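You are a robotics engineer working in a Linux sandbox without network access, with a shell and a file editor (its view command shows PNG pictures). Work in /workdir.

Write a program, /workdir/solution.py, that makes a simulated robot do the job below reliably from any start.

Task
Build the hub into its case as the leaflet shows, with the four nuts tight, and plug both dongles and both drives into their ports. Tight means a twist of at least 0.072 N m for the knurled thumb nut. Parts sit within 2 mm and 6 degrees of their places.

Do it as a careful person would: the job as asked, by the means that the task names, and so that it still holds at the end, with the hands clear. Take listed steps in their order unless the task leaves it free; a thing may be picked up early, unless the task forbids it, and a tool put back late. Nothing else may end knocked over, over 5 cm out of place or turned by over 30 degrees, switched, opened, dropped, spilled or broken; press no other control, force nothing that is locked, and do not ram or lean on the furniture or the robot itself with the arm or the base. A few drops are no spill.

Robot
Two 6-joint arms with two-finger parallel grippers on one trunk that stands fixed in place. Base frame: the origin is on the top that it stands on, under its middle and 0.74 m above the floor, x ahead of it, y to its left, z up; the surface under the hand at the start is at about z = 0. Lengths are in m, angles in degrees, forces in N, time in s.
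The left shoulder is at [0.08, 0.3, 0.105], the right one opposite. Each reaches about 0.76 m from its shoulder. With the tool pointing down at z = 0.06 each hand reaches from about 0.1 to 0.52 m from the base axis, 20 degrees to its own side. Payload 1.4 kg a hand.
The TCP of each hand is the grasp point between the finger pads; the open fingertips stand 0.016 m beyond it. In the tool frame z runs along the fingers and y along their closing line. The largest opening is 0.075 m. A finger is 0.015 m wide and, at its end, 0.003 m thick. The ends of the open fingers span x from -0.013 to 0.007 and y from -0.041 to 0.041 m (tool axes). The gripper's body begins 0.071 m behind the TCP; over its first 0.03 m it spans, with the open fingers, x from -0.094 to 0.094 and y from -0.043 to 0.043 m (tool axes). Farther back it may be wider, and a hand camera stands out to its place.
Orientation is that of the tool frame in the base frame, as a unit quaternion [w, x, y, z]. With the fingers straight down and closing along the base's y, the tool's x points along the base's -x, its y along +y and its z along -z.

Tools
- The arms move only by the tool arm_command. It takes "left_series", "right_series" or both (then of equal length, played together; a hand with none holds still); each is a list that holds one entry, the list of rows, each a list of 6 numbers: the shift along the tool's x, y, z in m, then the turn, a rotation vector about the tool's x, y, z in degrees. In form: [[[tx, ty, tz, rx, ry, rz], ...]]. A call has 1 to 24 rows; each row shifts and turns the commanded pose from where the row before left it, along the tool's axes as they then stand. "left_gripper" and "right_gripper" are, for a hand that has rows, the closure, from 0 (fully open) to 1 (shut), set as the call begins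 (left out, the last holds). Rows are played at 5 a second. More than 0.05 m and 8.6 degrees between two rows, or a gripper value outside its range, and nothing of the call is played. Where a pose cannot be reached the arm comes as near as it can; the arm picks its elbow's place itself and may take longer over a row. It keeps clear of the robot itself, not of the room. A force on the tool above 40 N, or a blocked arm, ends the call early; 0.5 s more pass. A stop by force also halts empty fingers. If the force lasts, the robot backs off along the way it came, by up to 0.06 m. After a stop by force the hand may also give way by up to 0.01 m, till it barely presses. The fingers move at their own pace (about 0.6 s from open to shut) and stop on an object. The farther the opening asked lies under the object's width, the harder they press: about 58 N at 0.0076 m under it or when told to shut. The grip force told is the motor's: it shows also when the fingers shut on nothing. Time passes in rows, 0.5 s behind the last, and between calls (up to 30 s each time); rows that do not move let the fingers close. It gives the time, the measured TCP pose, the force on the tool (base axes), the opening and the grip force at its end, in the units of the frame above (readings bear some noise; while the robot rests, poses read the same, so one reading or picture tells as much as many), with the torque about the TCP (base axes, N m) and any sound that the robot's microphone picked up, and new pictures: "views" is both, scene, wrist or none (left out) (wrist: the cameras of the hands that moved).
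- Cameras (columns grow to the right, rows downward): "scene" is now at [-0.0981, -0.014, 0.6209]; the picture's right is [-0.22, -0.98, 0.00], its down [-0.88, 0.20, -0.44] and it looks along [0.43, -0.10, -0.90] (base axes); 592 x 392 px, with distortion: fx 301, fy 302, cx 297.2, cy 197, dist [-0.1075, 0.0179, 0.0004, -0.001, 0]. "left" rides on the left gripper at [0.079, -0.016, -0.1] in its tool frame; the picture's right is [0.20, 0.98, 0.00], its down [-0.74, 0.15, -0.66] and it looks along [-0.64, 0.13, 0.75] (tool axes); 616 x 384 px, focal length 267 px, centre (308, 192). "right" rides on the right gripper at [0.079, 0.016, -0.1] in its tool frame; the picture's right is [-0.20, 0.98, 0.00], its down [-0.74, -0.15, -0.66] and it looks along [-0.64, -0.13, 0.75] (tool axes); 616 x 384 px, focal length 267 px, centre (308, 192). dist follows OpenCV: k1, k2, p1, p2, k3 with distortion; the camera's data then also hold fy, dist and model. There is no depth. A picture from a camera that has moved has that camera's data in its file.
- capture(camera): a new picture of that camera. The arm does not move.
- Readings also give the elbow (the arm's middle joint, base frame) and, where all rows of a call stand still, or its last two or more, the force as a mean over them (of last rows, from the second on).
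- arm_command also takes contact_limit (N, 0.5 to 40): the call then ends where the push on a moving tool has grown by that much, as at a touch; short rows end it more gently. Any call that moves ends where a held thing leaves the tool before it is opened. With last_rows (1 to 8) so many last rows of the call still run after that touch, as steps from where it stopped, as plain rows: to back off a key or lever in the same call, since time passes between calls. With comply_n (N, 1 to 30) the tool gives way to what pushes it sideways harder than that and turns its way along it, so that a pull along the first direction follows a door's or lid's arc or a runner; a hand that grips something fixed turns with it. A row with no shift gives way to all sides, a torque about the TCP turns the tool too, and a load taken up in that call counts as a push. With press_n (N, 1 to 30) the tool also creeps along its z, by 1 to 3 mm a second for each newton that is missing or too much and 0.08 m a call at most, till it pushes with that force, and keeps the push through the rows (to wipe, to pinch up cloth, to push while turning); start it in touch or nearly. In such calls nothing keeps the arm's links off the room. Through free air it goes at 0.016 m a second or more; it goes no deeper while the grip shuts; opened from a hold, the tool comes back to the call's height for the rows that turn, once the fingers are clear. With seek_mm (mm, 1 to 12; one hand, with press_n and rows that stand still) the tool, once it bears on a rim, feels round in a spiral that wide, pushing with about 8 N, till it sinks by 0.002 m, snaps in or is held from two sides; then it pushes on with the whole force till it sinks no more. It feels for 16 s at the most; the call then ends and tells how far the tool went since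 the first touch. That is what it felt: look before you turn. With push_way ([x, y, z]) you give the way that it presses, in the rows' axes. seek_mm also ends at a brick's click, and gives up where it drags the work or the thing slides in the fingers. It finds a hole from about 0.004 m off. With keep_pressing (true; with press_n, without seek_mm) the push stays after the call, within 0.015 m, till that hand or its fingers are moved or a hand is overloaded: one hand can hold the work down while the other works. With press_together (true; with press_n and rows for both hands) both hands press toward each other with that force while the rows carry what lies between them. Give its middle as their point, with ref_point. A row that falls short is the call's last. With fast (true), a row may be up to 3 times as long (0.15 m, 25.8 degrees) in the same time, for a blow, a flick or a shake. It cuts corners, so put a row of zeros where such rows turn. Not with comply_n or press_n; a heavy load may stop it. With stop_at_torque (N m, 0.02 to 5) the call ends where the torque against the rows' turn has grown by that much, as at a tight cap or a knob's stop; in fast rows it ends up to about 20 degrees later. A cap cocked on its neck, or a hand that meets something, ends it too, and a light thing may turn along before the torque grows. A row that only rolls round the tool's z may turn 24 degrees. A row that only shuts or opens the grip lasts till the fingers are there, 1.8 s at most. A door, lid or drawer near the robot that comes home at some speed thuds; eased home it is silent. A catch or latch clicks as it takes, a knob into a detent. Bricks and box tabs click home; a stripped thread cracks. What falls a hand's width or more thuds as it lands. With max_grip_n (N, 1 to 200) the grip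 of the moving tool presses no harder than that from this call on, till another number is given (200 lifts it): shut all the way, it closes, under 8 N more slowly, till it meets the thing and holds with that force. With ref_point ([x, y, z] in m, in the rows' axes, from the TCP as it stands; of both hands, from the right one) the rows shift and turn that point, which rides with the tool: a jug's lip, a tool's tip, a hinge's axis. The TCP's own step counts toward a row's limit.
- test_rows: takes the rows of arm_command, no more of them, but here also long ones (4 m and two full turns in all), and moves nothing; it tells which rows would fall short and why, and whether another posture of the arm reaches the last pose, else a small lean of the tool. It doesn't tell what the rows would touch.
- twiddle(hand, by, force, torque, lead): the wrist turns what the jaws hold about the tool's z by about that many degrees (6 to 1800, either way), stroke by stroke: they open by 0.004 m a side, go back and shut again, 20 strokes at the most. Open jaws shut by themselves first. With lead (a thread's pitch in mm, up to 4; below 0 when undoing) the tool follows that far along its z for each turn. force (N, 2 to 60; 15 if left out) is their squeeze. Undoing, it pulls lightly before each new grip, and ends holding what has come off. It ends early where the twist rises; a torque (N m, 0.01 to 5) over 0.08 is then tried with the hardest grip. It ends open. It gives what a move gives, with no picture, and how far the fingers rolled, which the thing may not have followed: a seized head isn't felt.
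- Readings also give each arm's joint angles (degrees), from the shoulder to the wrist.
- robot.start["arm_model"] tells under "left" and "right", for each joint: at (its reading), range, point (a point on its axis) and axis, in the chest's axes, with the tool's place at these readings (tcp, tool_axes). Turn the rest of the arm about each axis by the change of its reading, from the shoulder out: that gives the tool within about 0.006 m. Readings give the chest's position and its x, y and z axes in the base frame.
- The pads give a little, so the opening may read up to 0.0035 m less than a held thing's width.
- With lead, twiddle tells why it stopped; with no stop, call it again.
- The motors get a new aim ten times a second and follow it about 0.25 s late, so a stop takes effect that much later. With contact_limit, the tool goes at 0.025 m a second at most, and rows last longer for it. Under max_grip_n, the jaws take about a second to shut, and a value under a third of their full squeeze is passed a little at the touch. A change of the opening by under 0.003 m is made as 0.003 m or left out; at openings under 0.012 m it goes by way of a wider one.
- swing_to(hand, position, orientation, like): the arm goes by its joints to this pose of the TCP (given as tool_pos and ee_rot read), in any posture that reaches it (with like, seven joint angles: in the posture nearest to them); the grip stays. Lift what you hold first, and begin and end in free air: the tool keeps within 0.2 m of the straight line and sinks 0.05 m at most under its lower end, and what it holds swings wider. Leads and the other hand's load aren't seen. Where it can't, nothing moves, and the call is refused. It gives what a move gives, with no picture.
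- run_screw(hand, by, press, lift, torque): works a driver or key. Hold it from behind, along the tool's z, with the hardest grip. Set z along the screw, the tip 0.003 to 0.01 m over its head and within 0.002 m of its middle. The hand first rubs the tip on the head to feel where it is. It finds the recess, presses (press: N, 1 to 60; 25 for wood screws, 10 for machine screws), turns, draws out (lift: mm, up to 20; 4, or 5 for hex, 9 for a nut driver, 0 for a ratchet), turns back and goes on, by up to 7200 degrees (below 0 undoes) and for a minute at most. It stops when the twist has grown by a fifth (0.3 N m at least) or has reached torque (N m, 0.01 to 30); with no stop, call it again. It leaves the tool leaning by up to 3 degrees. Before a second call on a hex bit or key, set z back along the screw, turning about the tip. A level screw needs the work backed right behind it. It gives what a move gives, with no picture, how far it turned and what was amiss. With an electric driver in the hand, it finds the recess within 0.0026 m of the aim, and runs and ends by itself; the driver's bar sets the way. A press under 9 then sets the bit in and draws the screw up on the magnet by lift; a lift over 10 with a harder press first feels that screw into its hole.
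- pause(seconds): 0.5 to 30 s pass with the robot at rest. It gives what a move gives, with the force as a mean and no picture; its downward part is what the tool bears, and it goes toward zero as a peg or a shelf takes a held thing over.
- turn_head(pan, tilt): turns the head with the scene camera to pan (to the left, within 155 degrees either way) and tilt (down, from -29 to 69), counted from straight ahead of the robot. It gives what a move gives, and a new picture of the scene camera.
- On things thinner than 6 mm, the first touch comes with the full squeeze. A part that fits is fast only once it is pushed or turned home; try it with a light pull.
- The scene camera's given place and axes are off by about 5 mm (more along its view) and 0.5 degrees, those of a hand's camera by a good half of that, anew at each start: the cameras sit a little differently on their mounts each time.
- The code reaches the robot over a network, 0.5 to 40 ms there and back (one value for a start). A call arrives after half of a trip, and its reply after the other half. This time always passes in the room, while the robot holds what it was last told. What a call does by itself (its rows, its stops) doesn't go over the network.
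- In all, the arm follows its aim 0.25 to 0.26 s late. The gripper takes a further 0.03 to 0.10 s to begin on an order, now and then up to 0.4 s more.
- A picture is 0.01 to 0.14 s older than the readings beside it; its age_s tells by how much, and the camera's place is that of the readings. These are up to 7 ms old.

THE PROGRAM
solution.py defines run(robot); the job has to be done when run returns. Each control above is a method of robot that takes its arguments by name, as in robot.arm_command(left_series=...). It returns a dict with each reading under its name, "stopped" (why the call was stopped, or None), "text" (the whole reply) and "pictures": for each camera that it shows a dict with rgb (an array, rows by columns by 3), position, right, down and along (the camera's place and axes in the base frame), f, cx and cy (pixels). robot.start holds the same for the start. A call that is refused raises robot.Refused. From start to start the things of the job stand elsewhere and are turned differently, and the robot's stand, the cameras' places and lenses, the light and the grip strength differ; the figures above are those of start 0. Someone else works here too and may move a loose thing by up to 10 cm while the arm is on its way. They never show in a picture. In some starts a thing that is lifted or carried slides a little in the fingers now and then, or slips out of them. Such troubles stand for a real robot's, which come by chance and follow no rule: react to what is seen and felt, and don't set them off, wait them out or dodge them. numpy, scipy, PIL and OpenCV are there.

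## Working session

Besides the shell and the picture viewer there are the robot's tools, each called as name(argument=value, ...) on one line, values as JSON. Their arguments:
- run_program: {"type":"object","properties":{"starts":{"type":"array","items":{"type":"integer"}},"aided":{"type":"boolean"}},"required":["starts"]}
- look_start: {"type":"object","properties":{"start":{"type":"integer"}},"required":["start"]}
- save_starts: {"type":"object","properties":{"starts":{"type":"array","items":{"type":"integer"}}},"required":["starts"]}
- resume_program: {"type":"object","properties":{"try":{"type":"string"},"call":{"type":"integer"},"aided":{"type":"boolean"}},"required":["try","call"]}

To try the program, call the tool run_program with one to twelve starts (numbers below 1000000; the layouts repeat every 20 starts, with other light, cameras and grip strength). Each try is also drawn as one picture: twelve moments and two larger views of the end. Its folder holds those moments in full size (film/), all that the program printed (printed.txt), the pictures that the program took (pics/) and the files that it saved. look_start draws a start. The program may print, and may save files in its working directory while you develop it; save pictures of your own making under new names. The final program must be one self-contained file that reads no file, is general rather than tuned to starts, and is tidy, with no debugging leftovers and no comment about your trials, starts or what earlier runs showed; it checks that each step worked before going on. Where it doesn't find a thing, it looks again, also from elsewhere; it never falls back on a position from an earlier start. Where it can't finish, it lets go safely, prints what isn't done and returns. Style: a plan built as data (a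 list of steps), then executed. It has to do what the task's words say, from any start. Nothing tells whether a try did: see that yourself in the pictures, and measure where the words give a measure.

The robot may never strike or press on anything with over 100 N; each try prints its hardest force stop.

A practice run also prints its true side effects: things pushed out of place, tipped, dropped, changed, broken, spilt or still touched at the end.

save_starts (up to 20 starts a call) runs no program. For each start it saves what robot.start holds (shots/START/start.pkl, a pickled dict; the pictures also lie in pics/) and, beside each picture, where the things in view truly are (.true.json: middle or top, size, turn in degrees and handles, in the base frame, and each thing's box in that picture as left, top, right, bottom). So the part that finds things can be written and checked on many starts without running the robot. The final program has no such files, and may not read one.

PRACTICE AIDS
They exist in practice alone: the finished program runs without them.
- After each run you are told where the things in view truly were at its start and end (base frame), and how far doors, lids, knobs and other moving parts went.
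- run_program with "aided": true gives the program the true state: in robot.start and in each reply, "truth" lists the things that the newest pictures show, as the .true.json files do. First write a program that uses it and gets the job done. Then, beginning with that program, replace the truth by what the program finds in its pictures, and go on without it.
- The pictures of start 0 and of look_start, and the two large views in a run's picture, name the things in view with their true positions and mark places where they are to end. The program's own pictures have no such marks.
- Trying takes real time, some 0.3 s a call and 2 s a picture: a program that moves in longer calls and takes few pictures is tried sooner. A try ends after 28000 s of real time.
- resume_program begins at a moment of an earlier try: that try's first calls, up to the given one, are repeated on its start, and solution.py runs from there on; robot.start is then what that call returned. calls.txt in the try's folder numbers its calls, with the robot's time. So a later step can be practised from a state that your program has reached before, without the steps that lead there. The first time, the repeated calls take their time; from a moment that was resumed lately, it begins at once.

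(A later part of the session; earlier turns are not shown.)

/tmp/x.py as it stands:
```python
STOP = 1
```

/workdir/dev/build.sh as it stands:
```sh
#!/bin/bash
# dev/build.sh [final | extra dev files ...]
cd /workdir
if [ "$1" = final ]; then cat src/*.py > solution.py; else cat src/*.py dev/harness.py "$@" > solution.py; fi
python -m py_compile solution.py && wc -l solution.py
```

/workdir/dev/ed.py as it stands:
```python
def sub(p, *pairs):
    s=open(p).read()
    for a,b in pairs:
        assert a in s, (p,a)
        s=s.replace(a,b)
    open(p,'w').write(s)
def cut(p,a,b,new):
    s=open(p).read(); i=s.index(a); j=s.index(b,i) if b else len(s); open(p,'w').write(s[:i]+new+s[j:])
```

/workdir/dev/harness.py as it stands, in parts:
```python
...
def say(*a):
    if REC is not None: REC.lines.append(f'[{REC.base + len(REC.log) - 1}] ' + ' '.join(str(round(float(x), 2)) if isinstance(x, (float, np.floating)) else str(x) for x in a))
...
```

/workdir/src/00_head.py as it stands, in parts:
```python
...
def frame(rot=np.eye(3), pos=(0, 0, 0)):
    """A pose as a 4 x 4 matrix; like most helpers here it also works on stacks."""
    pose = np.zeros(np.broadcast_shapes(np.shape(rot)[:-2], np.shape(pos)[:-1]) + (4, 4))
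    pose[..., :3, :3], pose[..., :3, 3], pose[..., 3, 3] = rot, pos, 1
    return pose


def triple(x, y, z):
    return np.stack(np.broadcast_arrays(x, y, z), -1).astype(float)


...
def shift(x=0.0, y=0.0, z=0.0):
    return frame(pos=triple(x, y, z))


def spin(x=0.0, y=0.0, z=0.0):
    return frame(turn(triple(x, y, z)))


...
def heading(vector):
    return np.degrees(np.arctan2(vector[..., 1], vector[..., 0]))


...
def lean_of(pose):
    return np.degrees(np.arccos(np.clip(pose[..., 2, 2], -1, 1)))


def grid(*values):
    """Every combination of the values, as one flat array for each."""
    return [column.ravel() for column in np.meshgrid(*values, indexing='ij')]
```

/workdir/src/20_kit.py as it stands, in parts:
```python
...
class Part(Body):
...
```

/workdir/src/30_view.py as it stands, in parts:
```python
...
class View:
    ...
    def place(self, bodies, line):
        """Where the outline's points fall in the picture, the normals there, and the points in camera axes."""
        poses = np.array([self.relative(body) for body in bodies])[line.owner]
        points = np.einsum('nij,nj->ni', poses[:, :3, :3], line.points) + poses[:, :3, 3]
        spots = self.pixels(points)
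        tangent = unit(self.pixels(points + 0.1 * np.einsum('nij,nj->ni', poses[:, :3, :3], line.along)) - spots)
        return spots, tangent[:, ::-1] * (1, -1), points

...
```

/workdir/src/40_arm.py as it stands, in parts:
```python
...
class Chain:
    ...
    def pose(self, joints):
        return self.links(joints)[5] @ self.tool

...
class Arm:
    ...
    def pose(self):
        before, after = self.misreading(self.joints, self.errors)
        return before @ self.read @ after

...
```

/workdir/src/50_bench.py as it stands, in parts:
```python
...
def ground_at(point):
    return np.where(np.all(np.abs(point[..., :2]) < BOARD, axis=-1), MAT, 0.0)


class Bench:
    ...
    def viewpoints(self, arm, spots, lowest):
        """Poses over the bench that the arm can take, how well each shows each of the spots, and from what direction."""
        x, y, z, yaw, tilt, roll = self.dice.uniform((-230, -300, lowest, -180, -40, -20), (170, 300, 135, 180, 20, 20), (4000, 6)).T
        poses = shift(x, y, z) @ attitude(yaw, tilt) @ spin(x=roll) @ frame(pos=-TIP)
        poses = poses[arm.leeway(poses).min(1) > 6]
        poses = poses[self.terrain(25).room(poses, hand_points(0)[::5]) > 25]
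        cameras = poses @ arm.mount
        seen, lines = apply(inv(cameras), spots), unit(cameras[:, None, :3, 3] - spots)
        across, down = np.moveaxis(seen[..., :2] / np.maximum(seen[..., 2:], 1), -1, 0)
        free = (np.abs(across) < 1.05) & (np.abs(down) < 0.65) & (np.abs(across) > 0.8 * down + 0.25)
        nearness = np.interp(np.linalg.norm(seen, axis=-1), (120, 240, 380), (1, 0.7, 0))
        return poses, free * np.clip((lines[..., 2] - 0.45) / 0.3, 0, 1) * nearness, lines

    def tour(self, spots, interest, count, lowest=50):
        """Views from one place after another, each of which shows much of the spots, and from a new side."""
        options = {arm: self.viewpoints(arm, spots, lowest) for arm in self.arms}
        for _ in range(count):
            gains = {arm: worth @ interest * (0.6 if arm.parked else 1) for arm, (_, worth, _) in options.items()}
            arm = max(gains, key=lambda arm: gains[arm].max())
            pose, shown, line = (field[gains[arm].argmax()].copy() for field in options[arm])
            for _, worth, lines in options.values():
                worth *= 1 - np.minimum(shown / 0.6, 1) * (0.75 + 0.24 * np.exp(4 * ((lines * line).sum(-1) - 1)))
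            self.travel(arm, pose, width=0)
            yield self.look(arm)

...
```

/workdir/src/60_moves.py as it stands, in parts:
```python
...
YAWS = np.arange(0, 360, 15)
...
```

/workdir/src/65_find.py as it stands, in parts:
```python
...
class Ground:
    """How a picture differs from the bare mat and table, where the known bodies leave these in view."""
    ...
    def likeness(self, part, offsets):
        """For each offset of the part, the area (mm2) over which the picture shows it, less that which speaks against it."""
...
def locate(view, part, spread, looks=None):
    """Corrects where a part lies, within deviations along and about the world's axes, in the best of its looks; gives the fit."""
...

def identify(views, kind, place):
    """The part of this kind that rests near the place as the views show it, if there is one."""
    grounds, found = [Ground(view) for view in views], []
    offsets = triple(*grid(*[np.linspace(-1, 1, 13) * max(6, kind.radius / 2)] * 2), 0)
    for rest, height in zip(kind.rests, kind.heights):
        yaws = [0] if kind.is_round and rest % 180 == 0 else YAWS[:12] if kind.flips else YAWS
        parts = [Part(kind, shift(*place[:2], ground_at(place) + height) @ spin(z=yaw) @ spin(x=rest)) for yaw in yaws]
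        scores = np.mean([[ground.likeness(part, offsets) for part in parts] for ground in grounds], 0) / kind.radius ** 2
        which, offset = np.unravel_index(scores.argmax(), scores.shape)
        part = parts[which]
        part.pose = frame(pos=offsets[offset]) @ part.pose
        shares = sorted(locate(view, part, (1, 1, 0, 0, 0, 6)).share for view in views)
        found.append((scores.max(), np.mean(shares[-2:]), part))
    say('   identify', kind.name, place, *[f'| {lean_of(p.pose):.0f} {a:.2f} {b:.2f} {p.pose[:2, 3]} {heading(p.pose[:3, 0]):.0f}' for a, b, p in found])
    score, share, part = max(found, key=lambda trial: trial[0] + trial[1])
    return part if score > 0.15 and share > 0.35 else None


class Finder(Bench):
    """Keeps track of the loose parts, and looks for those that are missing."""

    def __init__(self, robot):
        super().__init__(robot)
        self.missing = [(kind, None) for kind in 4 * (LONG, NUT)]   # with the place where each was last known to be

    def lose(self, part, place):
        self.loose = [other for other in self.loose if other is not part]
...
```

```bash
cd /workdir && cat > /tmp/e.py <<'EOF'
exec(open('/workdir/dev/ed.py').read())
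sub('src/50_bench.py',
("""        x, y, z, yaw, tilt, roll = self.dice.uniform((-230, -300, lowest, -180, -40, -20), (170, 300, 135, 180, 20, 20), (4000, 6)).T
""",
"""        low, high = np.maximum(spots[:, :2].min(0) - 120, (-230, -300)), np.minimum(spots[:, :2].max(0) + 120, (170, 300))
        x, y, z, yaw, tilt, roll = self.dice.uniform((*low, lowest, -180, -40, -20), (*high, 135, 180, 30, 20), (4000, 6)).T
"""),
("(120, 240, 380), (1, 0.7, 0))","(110, 240, 380), (1.4, 0.7, 0))"),
("def tour(self, spots, interest, count, lowest=50)","def tour(self, spots, interest, count, lowest=35)"))
cut('src/65_find.py','def identify(','class Finder','''def identify(views, kind, place):
    """The part of this kind that rests near the place as the views show it, if there is one."""
    grounds, found = [Ground(view) for view in views], []
    offsets = triple(*grid(*[np.linspace(-1, 1, 13) * max(6, kind.radius / 2)] * 2), 0)
    for rest, height in zip(kind.rests, kind.heights):
        trials = []
        for yaw in [0] if kind.is_round and rest % 180 == 0 else YAWS[:12] if kind.flips else YAWS:
            part = Part(kind, shift(*place[:2], ground_at(place) + height) @ spin(z=yaw) @ spin(x=rest))
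            scores = np.mean([ground.likeness(part, offsets) for ground in grounds], 0) / kind.radius ** 2
            part.pose = frame(pos=offsets[scores.argmax()]) @ part.pose
            share = np.mean([locate(view, part, (1, 1, 0, 0, 0, 5)).share for view in views]) if scores.max() > 0 else 0
            trials.append((scores.max(), share, part))
        found.append(max(trials, key=lambda trial: 0.3 * trial[0] + trial[1]))
    say('   identify', kind.name, place, *[f'| {lean_of(p.pose):.0f} {a:.2f} {b:.2f} {p.pose[:2, 3]} {heading(p.pose[:3, 0]):.0f}' for a, b, p in found])
    score, share, part = max(found, key=lambda trial: 0.3 * trial[0] + trial[1])
    return part if score > 0.15 and share > 0.35 else None


''')
EOF
python /tmp/e.py; echo "STOP = 0" > /tmp/x.py; dev/build.sh /tmp/x.py
```

```text
1740 solution.py
```

run_program(starts=[1,3,5,9,13,19,0,11], aided=true)

```text
start 1: the program ran to its end; ended at 180 s after 77 calls; force stops 0; side effects: none; picture: runs/028_start1/film.png
truly, at the start (base frame, m): soldered hub middle [0.371, 0.23, 0.028], turned -90.0 degrees; case cover middle [0.371, -0.04, 0.026], turned -90.0 degrees; knurled thumb nut middle [0.405, -0.131, 0.006], turned 0.0 degrees; short dongle middle [0.449, 0.205, 0.023], turned -90.0 degrees; long drive middle [0.437, -0.06, 0.023], turned -90.0 degrees; short dongle middle [0.449, -0.015, 0.023], turned -90.0 degrees; long drive middle [0.437, 0.25, 0.023], turned -90.0 degrees; yellow towel middle [0.361, 0.481, 0.022], its own corners [[0.413, 0.592, 0.007], [0.317, 0.58, 0.001], [0.3, 0.523, 0.009], [0.439, 0.389, 0.001]], 20% lying open; teal t-shirt middle [0.318, -0.479, 0.046], its own corners (two of the hem, then the upper outer ends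) [[0.219, -0.436, 0.002], [0.251, -0.455, 0.001], [0.221, -0.519, 0.03], [0.221, -0.504, 0.004]], the middle of its top edge [0.376, -0.5, 0.078], 12% lying open; case bottom middle [0.361, 0.095, 0.043], turned -90.0 degrees; case kit board middle [0.371, 0.095, 0.015], turned -90.0 degrees; hub case leaflet middle [0.645, 0.082, 0.133], turned -91.0 degrees
truly, at the end (base frame, m): soldered hub middle [0.371, 0.23, 0.028], turned -90.0 degrees; case cover middle [0.371, -0.04, 0.026], turned -90.0 degrees; short spacer middle [0.256, 0.2, 0.019], turned -90.0 degrees; long spacer middle [0.165, 0.11, 0.006], turned -40.0 degrees; short spacer middle [0.256, 0.236, 0.019], turned -90.0 degrees; short spacer middle [0.256, -0.01, 0.019], turned -90.0 degrees; short spacer middle [0.256, -0.046, 0.019], turned -90.0 degrees; long spacer middle [0.28, -0.086, 0.016], turned -36.0 degrees; knurled thumb nut middle [0.498, 0.017, 0.015], turned 92.0 degrees; knurled thumb nut middle [0.405, -0.131, 0.006], turned 0.0 degrees; knurled thumb nut middle [0.348, 0.01, 0.015], turned 174.0 degrees; knurled thumb nut middle [0.328, 0.192, 0.015], turned -82.0 degrees; short dongle middle [0.449, 0.205, 0.023], turned -90.0 degrees; long drive middle [0.437, -0.06, 0.023], turned -90.0 degrees; short dongle middle [0.449, -0.015, 0.023], turned -90.0 degrees; long drive middle [0.437, 0.25, 0.023], turned -90.0 degrees
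           ~~~~^^^^^^^^^^^^^^^^^^^^^^^^^^^^^^^^^^^^^^^
  File "solution.py", line 950, in tour
    arm = max(gains, key=lambda arm: gains[arm].max())
  File "solution.py", line 950, in <lambda>
    arm = max(gains, key=lambda arm: gains[arm].max())
                                     ~~~~~~~~~~~~~~^^
    return umr_maximum(a, axis, None, out, keepdims, initial, where)
ValueError: zero-size array to reduction operation maximum which has no identity

start 3: the program ran to its end; ended at 333 s after 135 calls; force stops 0; side effects: none; picture: runs/028_start3/film.png
truly, at the start (base frame, m): soldered hub middle [0.371, 0.08, 0.028], turned -90.0 degrees; case cover middle [0.371, -0.19, 0.026], turned -90.0 degrees; knurled thumb nut middle [0.389, -0.108, 0.015], turned -18.0 degrees; knurled thumb nut middle [0.366, 0.045, 0.015], turned -178.0 degrees; short dongle middle [0.449, 0.055, 0.023], turned -90.0 degrees; long drive middle [0.437, -0.21, 0.023], turned -90.0 degrees; short dongle middle [0.449, -0.165, 0.023], turned -90.0 degrees; long drive middle [0.437, 0.1, 0.023], turned -90.0 degrees; yellow towel middle [0.361, 0.331, 0.022], its own corners [[0.413, 0.442, 0.007], [0.317, 0.43, 0.001], [0.3, 0.373, 0.009], [0.439, 0.239, 0.001]], 20% lying open; case bottom middle [0.361, -0.055, 0.043], turned -90.0 degrees; case kit board middle [0.371, -0.055, 0.015], turned -90.0 degrees; teal t-shirt middle [0.318, -0.629, 0.046], its own corners (two of the hem, then the upper outer ends) [[0.219, -0.586, 0.002], [0.251, -0.605, 0.001], [0.221, -0.669, 0.03], [0.221, -0.654, 0.004]], the middle of its top edge [0.376, -0.65, 0.078], 12% lying open; hub case leaflet middle [0.64, -0.036, 0.133], turned -89.0 degrees
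truly, at the end (base frame, m): soldered hub middle [0.371, 0.08, 0.028], turned -90.0 degrees; case cover middle [0.371, -0.19, 0.026], turned -90.0 degrees; short spacer middle [0.256, 0.05, 0.019], turned -90.0 degrees; short spacer middle [0.256, 0.086, 0.019], turned -90.0 degrees; short spacer middle [0.256, -0.16, 0.019], turned -90.0 degrees; long spacer middle [0.277, -0.025, 0.016], turned 68.0 degrees; short spacer middle [0.256, -0.196, 0.019], turned -90.0 degrees; knurled thumb nut middle [0.389, -0.108, 0.015], turned -18.0 degrees; knurled thumb nut middle [0.528, -0.218, 0.006], turned 72.0 degrees; knurled thumb nut middle [0.415, -0.027, 0.015], turned -59.0 degrees; knurled thumb nut middle [0.366, 0.045, 0.015], turned -178.0 degrees; short dongle middle [0.449, 0.055, 0.023], turned -90.0 degrees; long drive middle [0.437, -0.21, 0.023], turned -90.0 degrees; short dongle middle [0.449, -0.165, 0.023], turned -90.0 degrees; long drive middle [0.437, 0.1, 0.023], turned -90.0 degrees; yellow towel middle [0.361, 0.331, 0.022], its own corners [[0.413, 0.442, 0.007], [0.317, 0.43, 0.001], [0.3, 0.373, 0.009], [0.439, 0.239, 0.001]], 20% lying open

start 5: the program ran to its end; ended at 291 s after 112 calls; force stops 0; side effects: none; picture: runs/028_start5/film.png
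truly, at the start (base frame, m): soldered hub middle [0.321, 0.18, 0.028], turned -90.0 degrees; case cover middle [0.321, -0.09, 0.026], turned -90.0 degrees; knurled thumb nut middle [0.412, -0.196, 0.005], turned -113.0 degrees; knurled thumb nut middle [0.318, -0.131, 0.015], turned -63.0 degrees; knurled thumb nut middle [0.286, -0.047, 0.015], turned 37.0 degrees; knurled thumb nut middle [0.28, -0.079, 0.015], turned 51.0 degrees; short dongle middle [0.399, 0.155, 0.023], turned -90.0 degrees; long drive middle [0.387, -0.11, 0.023], turned -90.0 degrees; short dongle middle [0.399, -0.065, 0.023], turned -90.0 degrees; long drive middle [0.387, 0.2, 0.023], turned -90.0 degrees; yellow towel middle [0.311, 0.431, 0.022], its own corners [[0.363, 0.542, 0.007], [0.267, 0.53, 0.001], [0.25, 0.473, 0.009], [0.389, 0.339, 0.001]], 20% lying open; teal t-shirt middle [0.268, -0.529, 0.046], its own corners (two of the hem, then the upper outer ends) [[0.169, -0.486, 0.002], [0.201, -0.505, 0.001], [0.171, -0.569, 0.03], [0.171, -0.554, 0.004]], the middle of its top edge [0.326, -0.55, 0.078], 12% lying open; case bottom middle [0.311, 0.045, 0.043], turned -90.0 degrees; case kit board middle [0.321, 0.045, 0.015], turned -90.0 degrees; hub case leaflet middle [0.591, 0.047, 0.133], turned -91.0 degrees
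truly, at the end (base frame, m): soldered hub middle [0.321, 0.18, 0.028], turned -90.0 degrees; case cover middle [0.321, -0.09, 0.026], turned -90.0 degrees; short spacer middle [0.206, -0.06, 0.019], turned -90.0 degrees; long spacer middle [0.135, 0.01, 0.006], turned -110.0 degrees; short spacer middle [0.206, -0.096, 0.019], turned -90.0 degrees; long spacer middle [0.133, -0.126, 0.006], turned 103.0 degrees; knurled thumb nut middle [0.412, -0.196, 0.005], turned -113.0 degrees; knurled thumb nut middle [0.318, -0.131, 0.015], turned -63.0 degrees; knurled thumb nut middle [0.286, -0.047, 0.015], turned 37.0 degrees; knurled thumb nut middle [0.28, -0.079, 0.015], turned 51.0 degrees; short dongle middle [0.399, 0.155, 0.023], turned -90.0 degrees; long drive middle [0.387, -0.11, 0.023], turned -90.0 degrees; short dongle middle [0.399, -0.065, 0.023], turned -90.0 degrees; long drive middle [0.387, 0.2, 0.023], turned -90.0 degrees; yellow towel middle [0.311, 0.431, 0.022], its own corners [[0.363, 0.542, 0.007], [0.267, 0.53, 0.001], [0.25, 0.473, 0.009], [0.389, 0.339, 0.001]], 20% lying open; case bottom middle [0.311, 0.045, 0.043], turned -90.0 degrees

start 9: the program ran to its end; ended at 282 s after 116 calls; force stops 0; side effects: none; picture: runs/028_start9/film.png
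truly, at the start (base frame, m): soldered hub middle [0.371, 0.08, 0.028], turned -90.0 degrees; case cover middle [0.371, -0.19, 0.026], turned -90.0 degrees; knurled thumb nut middle [0.407, 0.187, 0.005], turned -136.0 degrees; knurled thumb nut middle [0.364, 0.176, 0.006], turned -151.0 degrees; knurled thumb nut middle [0.46, -0.253, 0.015], turned 3.0 degrees; knurled thumb nut middle [0.504, -0.081, 0.015], turned -164.0 degrees; short dongle middle [0.449, 0.055, 0.023], turned -90.0 degrees; long drive middle [0.437, -0.21, 0.023], turned -90.0 degrees; short dongle middle [0.449, -0.165, 0.023], turned -90.0 degrees; long drive middle [0.437, 0.1, 0.023], turned -90.0 degrees; yellow towel middle [0.361, 0.331, 0.022], its own corners [[0.413, 0.442, 0.007], [0.317, 0.43, 0.001], [0.3, 0.373, 0.009], [0.439, 0.239, 0.001]], 20% lying open; case bottom middle [0.361, -0.055, 0.043], turned -90.0 degrees; case kit board middle [0.371, -0.055, 0.015], turned -90.0 degrees; teal t-shirt middle [0.318, -0.629, 0.046], its own corners (two of the hem, then the upper outer ends) [[0.219, -0.586, 0.002], [0.251, -0.605, 0.001], [0.221, -0.669, 0.03], [0.221, -0.654, 0.004]], the middle of its top edge [0.376, -0.65, 0.078], 12% lying open; hub case leaflet middle [0.644, -0.034, 0.133], turned -89.0 degrees
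truly, at the end (base frame, m): soldered hub middle [0.371, 0.08, 0.028], turned -90.0 degrees; case cover middle [0.371, -0.19, 0.026], turned -90.0 degrees; short spacer middle [0.256, 0.05, 0.019], turned -90.0 degrees; long spacer middle [0.236, -0.074, 0.016], turned 115.0 degrees; short spacer middle [0.256, 0.086, 0.019], turned -90.0 degrees; long spacer middle [0.323, 0.116, 0.016], turned 78.0 degrees; long spacer middle [0.171, 0.017, 0.006], turned 42.0 degrees; knurled thumb nut middle [0.46, -0.253, 0.015], turned 3.0 degrees; knurled thumb nut middle [0.504, -0.081, 0.015], turned -164.0 degrees; short dongle middle [0.449, 0.055, 0.023], turned -90.0 degrees; long drive middle [0.437, -0.21, 0.023], turned -90.0 degrees; short dongle middle [0.449, -0.165, 0.023], turned -90.0 degrees; long drive middle [0.437, 0.1, 0.023], turned -90.0 degrees; case kit board middle [0.371, -0.055, 0.015], turned -90.0 degrees; case bottom middle [0.361, -0.055, 0.043], turned -90.0 degrees; hub case leaflet middle [0.644, -0.034, 0.133], turned -89.0 degrees

start 13: the program ran to its end; ended at 264 s after 99 calls; force stops 0; side effects: none; picture: runs/028_start13/film.png
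truly, at the start (base frame, m): soldered hub middle [0.371, 0.03, 0.028], turned -90.0 degrees; case cover middle [0.371, -0.24, 0.026], turned -90.0 degrees; knurled thumb nut middle [0.439, -0.163, 0.015], turned 142.0 degrees; knurled thumb nut middle [0.421, -0.038, 0.015], turned -92.0 degrees; knurled thumb nut middle [0.463, 0.15, 0.006], turned 149.0 degrees; knurled thumb nut middle [0.33, -0.268, 0.015], turned 166.0 degrees; short dongle middle [0.449, 0.005, 0.023], turned -90.0 degrees; long drive middle [0.437, -0.26, 0.023], turned -90.0 degrees; short dongle middle [0.449, -0.215, 0.023], turned -90.0 degrees; long drive middle [0.437, 0.05, 0.023], turned -90.0 degrees; yellow towel middle [0.361, 0.281, 0.022], its own corners [[0.413, 0.392, 0.007], [0.317, 0.38, 0.001], [0.3, 0.323, 0.009], [0.439, 0.189, 0.001]], 20% lying open; case bottom middle [0.361, -0.105, 0.043], turned -90.0 degrees; case kit board middle [0.371, -0.105, 0.015], turned -90.0 degrees; hub case leaflet middle [0.638, -0.082, 0.133], turned -90.0 degrees; teal t-shirt middle [0.318, -0.679, 0.046], its own corners (two of the hem, then the upper outer ends) [[0.219, -0.636, 0.002], [0.251, -0.655, 0.001], [0.221, -0.719, 0.03], [0.221, -0.704, 0.004]], the middle of its top edge [0.376, -0.7, 0.078], 12% lying open
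truly, at the end (base frame, m): soldered hub middle [0.371, 0.03, 0.028], turned -90.0 degrees; case cover middle [0.371, -0.24, 0.026], turned -90.0 degrees; short spacer middle [0.256, 0.0, 0.019], turned -90.0 degrees; long spacer middle [0.267, -0.103, 0.016], turned 150.0 degrees; short spacer middle [0.256, 0.036, 0.019], turned -90.0 degrees; long spacer middle [0.211, -0.014, 0.006], turned -45.0 degrees; short spacer middle [0.256, -0.21, 0.019], turned -90.0 degrees; long spacer middle [0.263, -0.048, 0.016], turned 169.0 degrees; short spacer middle [0.256, -0.246, 0.019], turned -90.0 degrees; knurled thumb nut middle [0.439, -0.163, 0.015], turned 142.0 degrees; knurled thumb nut middle [0.421, -0.038, 0.015], turned -92.0 degrees; knurled thumb nut middle [0.463, 0.15, 0.006], turned 149.0 degrees; knurled thumb nut middle [0.33, -0.268, 0.015], turned 166.0 degrees; short dongle middle [0.449, 0.005, 0.023], turned -90.0 degrees; long drive middle [0.437, -0.26, 0.023], turned -90.0 degrees; short dongle middle [0.449, -0.215, 0.023], turned -90.0 degrees

start 19: the program ran to its end; ended at 155 s after 67 calls; force stops 0; side effects: none; picture: runs/028_start19/film.png
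truly, at the start (base frame, m): soldered hub middle [0.371, 0.23, 0.028], turned -90.0 degrees; case cover middle [0.371, -0.04, 0.026], turned -90.0 degrees; knurled thumb nut middle [0.411, 0.322, 0.006], turned 0.0 degrees; knurled thumb nut middle [0.418, 0.032, 0.015], turned 175.0 degrees; knurled thumb nut middle [0.425, 0.15, 0.015], turned -168.0 degrees; knurled thumb nut middle [0.336, 0.175, 0.015], turned 89.0 degrees; short dongle middle [0.449, 0.205, 0.023], turned -90.0 degrees; long drive middle [0.437, -0.06, 0.023], turned -90.0 degrees; short dongle middle [0.449, -0.015, 0.023], turned -90.0 degrees; long drive middle [0.437, 0.25, 0.023], turned -90.0 degrees; teal t-shirt middle [0.318, -0.479, 0.046], its own corners (two of the hem, then the upper outer ends) [[0.219, -0.436, 0.002], [0.251, -0.455, 0.001], [0.221, -0.519, 0.03], [0.221, -0.504, 0.004]], the middle of its top edge [0.376, -0.5, 0.078], 12% lying open; yellow towel middle [0.361, 0.481, 0.022], its own corners [[0.413, 0.592, 0.007], [0.317, 0.58, 0.001], [0.3, 0.523, 0.009], [0.439, 0.389, 0.001]], 20% lying open; case bottom middle [0.361, 0.095, 0.043], turned -90.0 degrees; case kit board middle [0.371, 0.095, 0.015], turned -90.0 degrees; hub case leaflet middle [0.636, 0.095, 0.133], turned -90.0 degrees
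truly, at the end (base frame, m): soldered hub middle [0.371, 0.23, 0.028], turned -90.0 degrees; case cover middle [0.371, -0.04, 0.026], turned -90.0 degrees; short spacer middle [0.256, 0.2, 0.019], turned -90.0 degrees; short spacer middle [0.256, 0.236, 0.019], turned -90.0 degrees; long spacer middle [0.253, 0.276, 0.016], turned 147.0 degrees; long spacer middle [0.173, 0.182, 0.006], turned 125.0 degrees; knurled thumb nut middle [0.411, 0.322, 0.006], turned 0.0 degrees; knurled thumb nut middle [0.418, 0.032, 0.015], turned 175.0 degrees; knurled thumb nut middle [0.425, 0.15, 0.015], turned -168.0 degrees; short dongle middle [0.449, 0.205, 0.023], turned -90.0 degrees; long drive middle [0.437, -0.06, 0.023], turned -90.0 degrees; short dongle middle [0.449, -0.015, 0.023], turned -90.0 degrees; long drive middle [0.437, 0.25, 0.023], turned -90.0 degrees; teal t-shirt middle [0.318, -0.479, 0.046], its own corners (two of the hem, then the upper outer ends) [[0.219, -0.436, 0.002], [0.251, -0.455, 0.001], [0.221, -0.519, 0.03], [0.221, -0.504, 0.004]], the middle of its top edge [0.376, -0.5, 0.078], 12% lying open; case bottom middle [0.361, 0.095, 0.043], turned -90.0 degrees; case kit board middle [0.371, 0.095, 0.015], turned -90.0 degrees
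           ~~~~^^^^^^^^^^^^^^^^^^^^^^^^^^^^^^^^^^^^^^^
  File "solution.py", line 950, in tour
    arm = max(gains, key=lambda arm: gains[arm].max())
  File "solution.py", line 950, in <lambda>
    arm = max(gains, key=lambda arm: gains[arm].max())
                                     ~~~~~~~~~~~~~~^^
    return umr_maximum(a, axis, None, out, keepdims, initial, where)
ValueError: zero-size array to reduction operation maximum which has no identity

start 0: the program ran to its end; ended at 279 s after 103 calls; force stops 0; side effects: none; picture: runs/028_start0/film.png
truly, at the start (base frame, m): soldered hub middle [0.321, 0.18, 0.028], turned -90.0 degrees; case cover middle [0.321, -0.09, 0.026], turned -90.0 degrees; knurled thumb nut middle [0.428, 0.233, 0.015], turned 5.0 degrees; knurled thumb nut middle [0.441, 0.162, 0.015], turned -59.0 degrees; short dongle middle [0.399, 0.155, 0.023], turned -90.0 degrees; long drive middle [0.387, -0.11, 0.023], turned -90.0 degrees; short dongle middle [0.399, -0.065, 0.023], turned -90.0 degrees; long drive middle [0.387, 0.2, 0.023], turned -90.0 degrees; yellow towel middle [0.311, 0.431, 0.022], its own corners [[0.363, 0.542, 0.007], [0.267, 0.53, 0.001], [0.25, 0.473, 0.009], [0.389, 0.339, 0.001]], 20% lying open; teal t-shirt middle [0.268, -0.529, 0.046], its own corners (two of the hem, then the upper outer ends) [[0.169, -0.486, 0.002], [0.201, -0.505, 0.001], [0.171, -0.569, 0.03], [0.171, -0.554, 0.004]], the middle of its top edge [0.326, -0.55, 0.078], 12% lying open; case bottom middle [0.311, 0.045, 0.043], turned -90.0 degrees; case kit board middle [0.321, 0.045, 0.015], turned -90.0 degrees; hub case leaflet middle [0.593, 0.047, 0.133], turned -91.0 degrees
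truly, at the end (base frame, m): soldered hub middle [0.321, 0.18, 0.028], turned -90.0 degrees; case cover middle [0.321, -0.09, 0.026], turned -90.0 degrees; short spacer middle [0.206, -0.06, 0.019], turned -90.0 degrees; long spacer middle [0.26, -0.014, 0.016], turned -179.0 degrees; long spacer middle [0.185, -0.108, 0.016], turned 136.0 degrees; short dongle middle [0.399, 0.155, 0.023], turned -90.0 degrees; long drive middle [0.387, -0.11, 0.023], turned -90.0 degrees; long drive middle [0.387, 0.2, 0.023], turned -90.0 degrees; case bottom middle [0.311, 0.045, 0.043], turned -90.0 degrees; case kit board middle [0.321, 0.045, 0.015], turned -90.0 degrees; teal t-shirt middle [0.268, -0.529, 0.046], its own corners (two of the hem, then the upper outer ends) [[0.169, -0.486, 0.002], [0.201, -0.505, 0.001], [0.171, -0.569, 0.03], [0.171, -0.554, 0.004]], the middle of its top edge [0.326, -0.55, 0.078], 12% lying open; hub case leaflet middle [0.593, 0.047, 0.133], turned -91.0 degrees

start 11: the program ran to its end; ended at 233 s after 93 calls; force stops 0; side effects: none; picture: runs/028_start11/film.png
truly, at the start (base frame, m): soldered hub middle [0.271, 0.08, 0.028], turned -90.0 degrees; case cover middle [0.271, -0.19, 0.026], turned -90.0 degrees; long spacer middle [0.114, 0.093, 0.003], turned 92.0 degrees; knurled thumb nut middle [0.233, -0.186, 0.015], turned -10.0 degrees; knurled thumb nut middle [0.243, -0.232, 0.015], turned 67.0 degrees; knurled thumb nut middle [0.406, -0.247, 0.015], turned -22.0 degrees; short dongle middle [0.349, 0.055, 0.023], turned -90.0 degrees; long drive middle [0.337, -0.21, 0.023], turned -90.0 degrees; short dongle middle [0.349, -0.165, 0.023], turned -90.0 degrees; long drive middle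 [0.337, 0.1, 0.023], turned -90.0 degrees; yellow towel middle [0.261, 0.331, 0.022], its own corners [[0.313, 0.442, 0.007], [0.217, 0.43, 0.001], [0.2, 0.373, 0.009], [0.339, 0.239, 0.001]], 20% lying open; hub case leaflet middle [0.536, -0.061, 0.133], turned -91.0 degrees; case bottom middle [0.261, -0.055, 0.043], turned -90.0 degrees; case kit board middle [0.271, -0.055, 0.015], turned -90.0 degrees; teal t-shirt middle [0.218, -0.629, 0.046], its own corners (two of the hem, then the upper outer ends) [[0.119, -0.586, 0.002], [0.151, -0.605, 0.001], [0.121, -0.669, 0.03], [0.121, -0.654, 0.004]], the middle of its top edge [0.276, -0.65, 0.078], 12% lying open
truly, at the end (base frame, m): soldered hub middle [0.271, 0.08, 0.028], turned -90.0 degrees; case cover middle [0.271, -0.19, 0.026], turned -90.0 degrees; long spacer middle [0.125, -0.076, 0.016], turned -46.0 degrees; long spacer middle [0.114, 0.093, 0.003], turned 92.0 degrees; short spacer middle [0.156, -0.16, 0.019], turned -90.0 degrees; knurled thumb nut middle [0.233, -0.186, 0.015], turned -10.0 degrees; knurled thumb nut middle [0.262, -0.134, 0.015], turned -104.0 degrees; knurled thumb nut middle [0.243, -0.232, 0.015], turned 67.0 degrees; knurled thumb nut middle [0.406, -0.247, 0.015], turned -22.0 degrees; short dongle middle [0.349, 0.055, 0.023], turned -90.0 degrees; long drive middle [0.337, -0.21, 0.023], turned -90.0 degrees; short dongle middle [0.349, -0.165, 0.023], turned -90.0 degrees; long drive middle [0.337, 0.1, 0.023], turned -90.0 degrees; yellow towel middle [0.261, 0.331, 0.022], its own corners [[0.313, 0.442, 0.007], [0.217, 0.43, 0.001], [0.2, 0.373, 0.009], [0.339, 0.239, 0.001]], 20% lying open; hub case leaflet middle [0.536, -0.061, 0.133], turned -91.0 degrees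; case bottom middle [0.261, -0.055, 0.043], turned -90.0 degrees
```

```bash
cd /workdir && sed -i 's/arm = max(gains, key=lambda arm: gains\[arm\].max())/arm = max(gains, key=lambda arm: gains[arm].max(initial=-1))/' src/50_bench.py && for s in 1 3 5 9 13 19 0 11; do echo "== $s"; grep "identify\|MISSING\|cpu" runs/028_start$s/log.txt | sed 's/  */ /g; s/identify //; s/\[[^]]*\] \(-\?[0-9]*\) |/\1 |/g; s/long spacer/L/' | cut -c1-150; done
```

```text
== 1
[46] L [-183.75 -35.11 6.05] | 0 -0.53 0.00 0 | 90 -1.08 0.00 [-178.75 -32.11] 45
[52] L [-172.41 -102.01 6.05] | 0 0.40 0.94 0 | 90 -0.42 0.00 [-168.41 -98.01] 60
[61] nut [-21.99 -82.83 14.75] | 0 0.99 0.85 0 | 56 0.72 0.46 163 | 90 0.90 0.41 165 | 180 0.73 0.48 [-23.76 -86.85] 0
[68] nut [ 33.31 -225.05 4.55] | 0 0.60 0.24 0 | 56 0.48 0.35 121 | 90 0.63 0.57 0 | 180 0.53 0.20 [ 35.31 -226.05] 0
[77] L [-208.57 12.84 6.05] | 0 0.02 0.94 0 | 90 -0.77 0.00 [-205.57 18.84] 90
 part = identify(list(self.tour(place[None], np.ones(1), 3)), kind, place)
[77] cpu 34.56
== 3
[45] L [-196.29 -58.8 6.05] | 0 0.40 0.94 0 | 90 -0.29 0.00 [-190.29 -55.8 ] 45
[51] L [-131.06 74.78 16.25] | 0 0.66 0.92 0 | 90 0.18 0.31 [-127.06 73.59] 125
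[58] nut [ -4.84 101.76 14.75] | 0 0.83 0.77 0 | 56 0.64 0.38 -53 | 90 0.71 0.41 46 | 180 0.60 0.56 [ -5.54 101.96] 0
[65] nut [44.89 28.3 14.75] | 0 0.43 0.63 0 | 56 0.38 0.38 -86 | 90 0.40 0.31 -119 | 180 0.39 0.38 [45.85 28.13] 0
[74] L [-193.17 -173.73 6.05] | 0 0.33 0.93 0 | 90 -0.65 0.00 [-188.17 -178.73] 120
[81] nut [ 19.83 -49.87 14.75] | 0 0.58 0.77 0 | 56 0.48 0.40 -36 | 90 0.52 0.37 76 | 180 0.49 0.41 [ 17.26 -51.52] 0
[93] nut [ 18.13 284.25 4.55] | 0 -0.19 0.00 0 | 56 -0.17 0.00 120 | 90 -0.18 0.00 30 | 180 -0.11 0.00 [ 24.13 288.25] 0
[103] L [-91.94 30.85 16.25] | 0 0.90 0.92 0 | 90 0.15 0.29 [-92.94 28.85] 60
[111] nut [-41.43 284.33 4.55] | 0 -0.04 0.00 0 | 56 -0.00 0.00 -30 | 90 -0.00 0.00 45 | 180 0.03 0.08 [-45.43 288.33] 0
[135] nut [ 158.17 -162.94 4.55] | 0 0.73 0.39 0 | 56 0.58 0.42 46 | 90 0.78 0.72 72 | 180 0.68 0.27 [ 157.17 -162.94] 0
[135] MISSING []
[135] cpu 74.15
== 5
[48] L [-190.73 -36.2 6.05] | 0 0.28 0.93 0 | 90 -0.38 0.00 [-184.73 -37.2 ] 165
[54] L [-71.61 -15.59 16.25] | 0 0.55 0.83 0 | 90 -0.03 0.00 [-69.61 -14.59] 105
[64] nut [ -40.4 -122.39 14.75] | 0 0.71 0.74 0 | 56 0.60 0.38 -76 | 90 0.64 0.32 -174 | 180 0.51 0.41 [ -41. -122.32] 0
[71] nut [-34.24 -89.9 14.75] | 0 1.06 0.92 0 | 56 0.74 0.46 162 | 90 0.93 0.38 -173 | 180 0.80 0.54 [-33.94 -93.08] 0
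[77] nut [ -1.63 -175.59 14.75] | 0 0.82 0.73 0 | 56 0.59 0.42 -178 | 90 0.72 0.36 125 | 180 0.62 0.48 [ -3.54 -174.34] 0
[83] L [-191.09 -169.94 6.05] | 0 0.20 0.93 0 | 90 -0.81 0.00 [-189.09 -170.94] 75
[92] L [-144.71 166.29 16.25] | 0 0.64 0.92 0 | 90 0.13 0.47 [-147.02 168.07] 81
[101] nut [ 20.15 284.97 4.55] | 0 -0.32 0.00 0 | 56 -0.15 0.00 -15 | 90 -0.23 0.00 -150 | 180 -0.14 0.00 [ 14.15 285.97] 0
[112] nut [ 90.25 -240.22 4.55] | 0 0.59 0.61 0 | 56 0.55 0.46 -42 | 90 0.58 0.50 -3 | 180 0.83 0.77 [ 90.71 -240.76] 0
[112] MISSING []
[112] cpu 67.74
== 9
[44] L [-203.77 72.92 6.05] | 0 0.23 0.93 0 | 90 -0.53 0.00 [-197.77 69.92] 15
[50] L [-136.99 -20.4 16.25] | 0 0.87 0.90 0 | 90 0.08 0.37 [-135.61 -20.2 ] 150
[56] L [-47.76 174.1 16.25] | 0 0.93 0.94 0 | 90 0.40 0.45 [-46.08 169.44] 56
[63] nut [ -5.16 231.89 4.55] | 0 0.95 0.35 0 | 56 0.80 0.68 157 | 90 0.88 0.35 -120 | 180 0.93 0.38 [ -7.31 230.03] 0
[72] L [-159.88 -147.29 6.05] | 0 -0.70 0.00 0 | 90 -0.94 0.00 [-153.88 -153.29] 75
[83] nut [ 17.73 284.77 4.55] | 0 -0.09 0.00 0 | 56 -0.14 0.00 120 | 90 -0.08 0.00 15 | 180 -0.04 0.00 [ 21.73 287.77] 0
[89] nut [ 35.73 241.7 4.55] | 0 0.77 0.60 0 | 56 0.82 0.40 3 | 90 0.72 0.50 1 | 180 0.91 0.72 [ 37. 242.41] 0
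[101] nut [ 90.91 -198.77 14.75] | 0 0.77 0.72 0 | 56 0.63 0.34 -42 | 90 0.68 0.43 148 | 180 0.61 0.45 [ 89.71 -196.65] 0
[108] L [-196.64 -179.56 6.05] | 0 0.33 0.93 0 | 90 -0.29 0.00 [-190.64 -178.56] 0
[116] nut [133.55 -25.01 14.75] | 0 1.03 0.89 0 | 56 0.71 0.54 -158 | 90 0.91 0.39 64 | 180 0.80 0.58 [132.48 -24.76] 0
[116] MISSING []
[116] cpu 69.5
== 13
[44] L [-107.13 -0.48 16.25] | 0 0.78 0.84 0 | 90 0.22 0.43 [-104.47 3.48] 12
[52] nut [ 92.32 255.29 4.55] | 0 0.97 0.42 0 | 56 0.93 0.48 65 | 90 1.08 0.70 -32 | 180 0.89 0.38 [ 90.46 253.59] 0
[58] nut [50.78 66.62 14.75] | 0 1.07 0.86 0 | 56 0.92 0.43 -135 | 90 0.92 0.39 133 | 180 0.93 0.47 [50.85 65.5 ] 0
[66] L [-210.09 -153.2 6.05] | 0 0.20 0.94 0 | 90 -0.36 0.00 [-205.09 -153.2 ] 45
[74] nut [ -40.21 -163.45 14.75] | 0 0.99 0.82 0 | 56 0.78 0.45 163 | 90 0.86 0.42 165 | 180 0.80 0.48 [ -41.79 -163.92] 0
[81] nut [ 70.63 -56.6 14.75] | 0 0.97 0.90 0 | 56 0.72 0.42 -149 | 90 0.86 0.43 -173 | 180 0.72 0.55 [ 67.55 -59.91] 0
[93] L [-160.8 89.26 6.05] | 0 0.44 0.94 0 | 90 -0.58 0.00 [-159.8 91.26] 150
[99] L [-107.52 53.93 16.25] | 0 0.74 0.89 0 | 90 -0.03 0.00 [-107.52 56.93] 105
[99] MISSING []
[99] cpu 62.46
== 19
[45] L [-72.38 -83.05 16.25] | 0 0.72 0.86 0 | 90 0.03 0.39 [-72.76 -80.07] 60
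[52] L [ -66.55 -129.33 16.25] | 0 0.85 0.95 0 | 90 0.26 0.41 [ -64.45 -127.14] 21
[61] nut [55.12 55.74 14.75] | 0 0.99 0.84 0 | 56 0.84 0.49 -110 | 90 0.81 0.45 80 | 180 0.84 0.61 [54.52 53.08] 0
 part = identify(list(self.tour(place[None], np.ones(1), 3)), kind, place)
[67] cpu 20.7
== 0
[51] L [-162.41 10.25 6.05] | 0 0.26 0.94 0 | 90 -0.47 0.00 [-156.41 9.25] 15
[58] L [-157.37 78.41 6.05] | 0 0.02 0.24 0 | 90 0.55 0.79 [-155.99 78.17] -2
[64] L [-139.1 -157.34 16.25] | 0 0.75 0.92 0 | 90 0.09 0.43 [-135.77 -152.14] 6
[70] nut [ 50.11 -15.3 14.75] | 0 0.97 0.83 0 | 56 0.82 0.43 166 | 90 0.88 0.44 162 | 180 0.79 0.49 [ 49.66 -16.49] 0
[76] nut [14.42 46.83 14.75] | 0 0.94 0.82 0 | 56 0.70 0.47 137 | 90 0.82 0.37 135 | 180 0.73 0.43 [13. 45.09] 0
[85] nut [122.47 119.07 14.75] | 0 0.91 0.94 0 | 56 0.75 0.49 -113 | 90 0.84 0.48 7 | 180 0.57 0.60 [120.02 115.12] 0
[93] nut [110.13 189.57 14.75] | 0 0.98 0.92 0 | 56 0.74 0.45 -180 | 90 0.89 0.49 162 | 180 0.71 0.54 [106.66 186.06] 0
[103] L [-62.5 -57.38 16.25] | 0 0.75 0.86 0 | 90 0.30 0.47 [-61.3 -59.39] 154
[103] MISSING []
[103] cpu 66.93
== 11
[45] L [-157.48 149.24 6.05] | 0 -0.24 0.00 0 | 90 0.33 0.81 [-156.94 148.18] 91
[51] L [-154.97 -127.08 6.05] | 0 0.28 0.93 0 | 90 0.03 0.41 [-154.79 -123.24] 60
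[57] L [-144.38 -21.2 16.25] | 0 0.61 0.81 0 | 90 0.34 0.43 [-147.55 -20.61] 110
[64] L [-143.97 112.46 16.25] | 0 0.64 0.91 0 | 90 0.30 0.48 [-144.41 108.92] 23
[71] nut [ -36.17 -133.18 14.75] | 0 0.88 0.85 0 | 56 0.76 0.38 -151 | 90 0.78 0.41 126 | 180 0.67 0.45 [ -38.26 -132.68] 0
[77] nut [ -6.67 -80.08 14.75] | 0 0.99 0.89 0 | 56 0.80 0.51 -179 | 90 0.89 0.48 179 | 180 0.74 0.57 [ -9.02 -81.01] 0
[84] nut [ -25.94 -180.07 14.75] | 0 0.84 0.82 0 | 56 0.69 0.42 88 | 90 0.75 0.46 22 | 180 0.65 0.46 [ -27.91 -175.14] 0
[93] nut [ 137.03 -193.19 14.75] | 0 0.92 0.86 0 | 56 0.77 0.42 -119 | 90 0.83 0.48 34 | 180 0.76 0.52 [ 136.25 -192.98] 0
[93] MISSING []
[93] cpu 64.3
```

```bash
cd /workdir && cat > /tmp/e.py <<'EOF'
exec(open('/workdir/dev/ed.py').read())
sub('src/65_find.py',
("if scores.max() > 0 else 0","if scores.max() > -0.3 else 0"),
("    return part if score > 0.15 and share > 0.35 else None","    return part if 0.3 * score + share > 0.55 else None"))
EOF
python /tmp/e.py; dev/build.sh
```

```text
1739 solution.py
```

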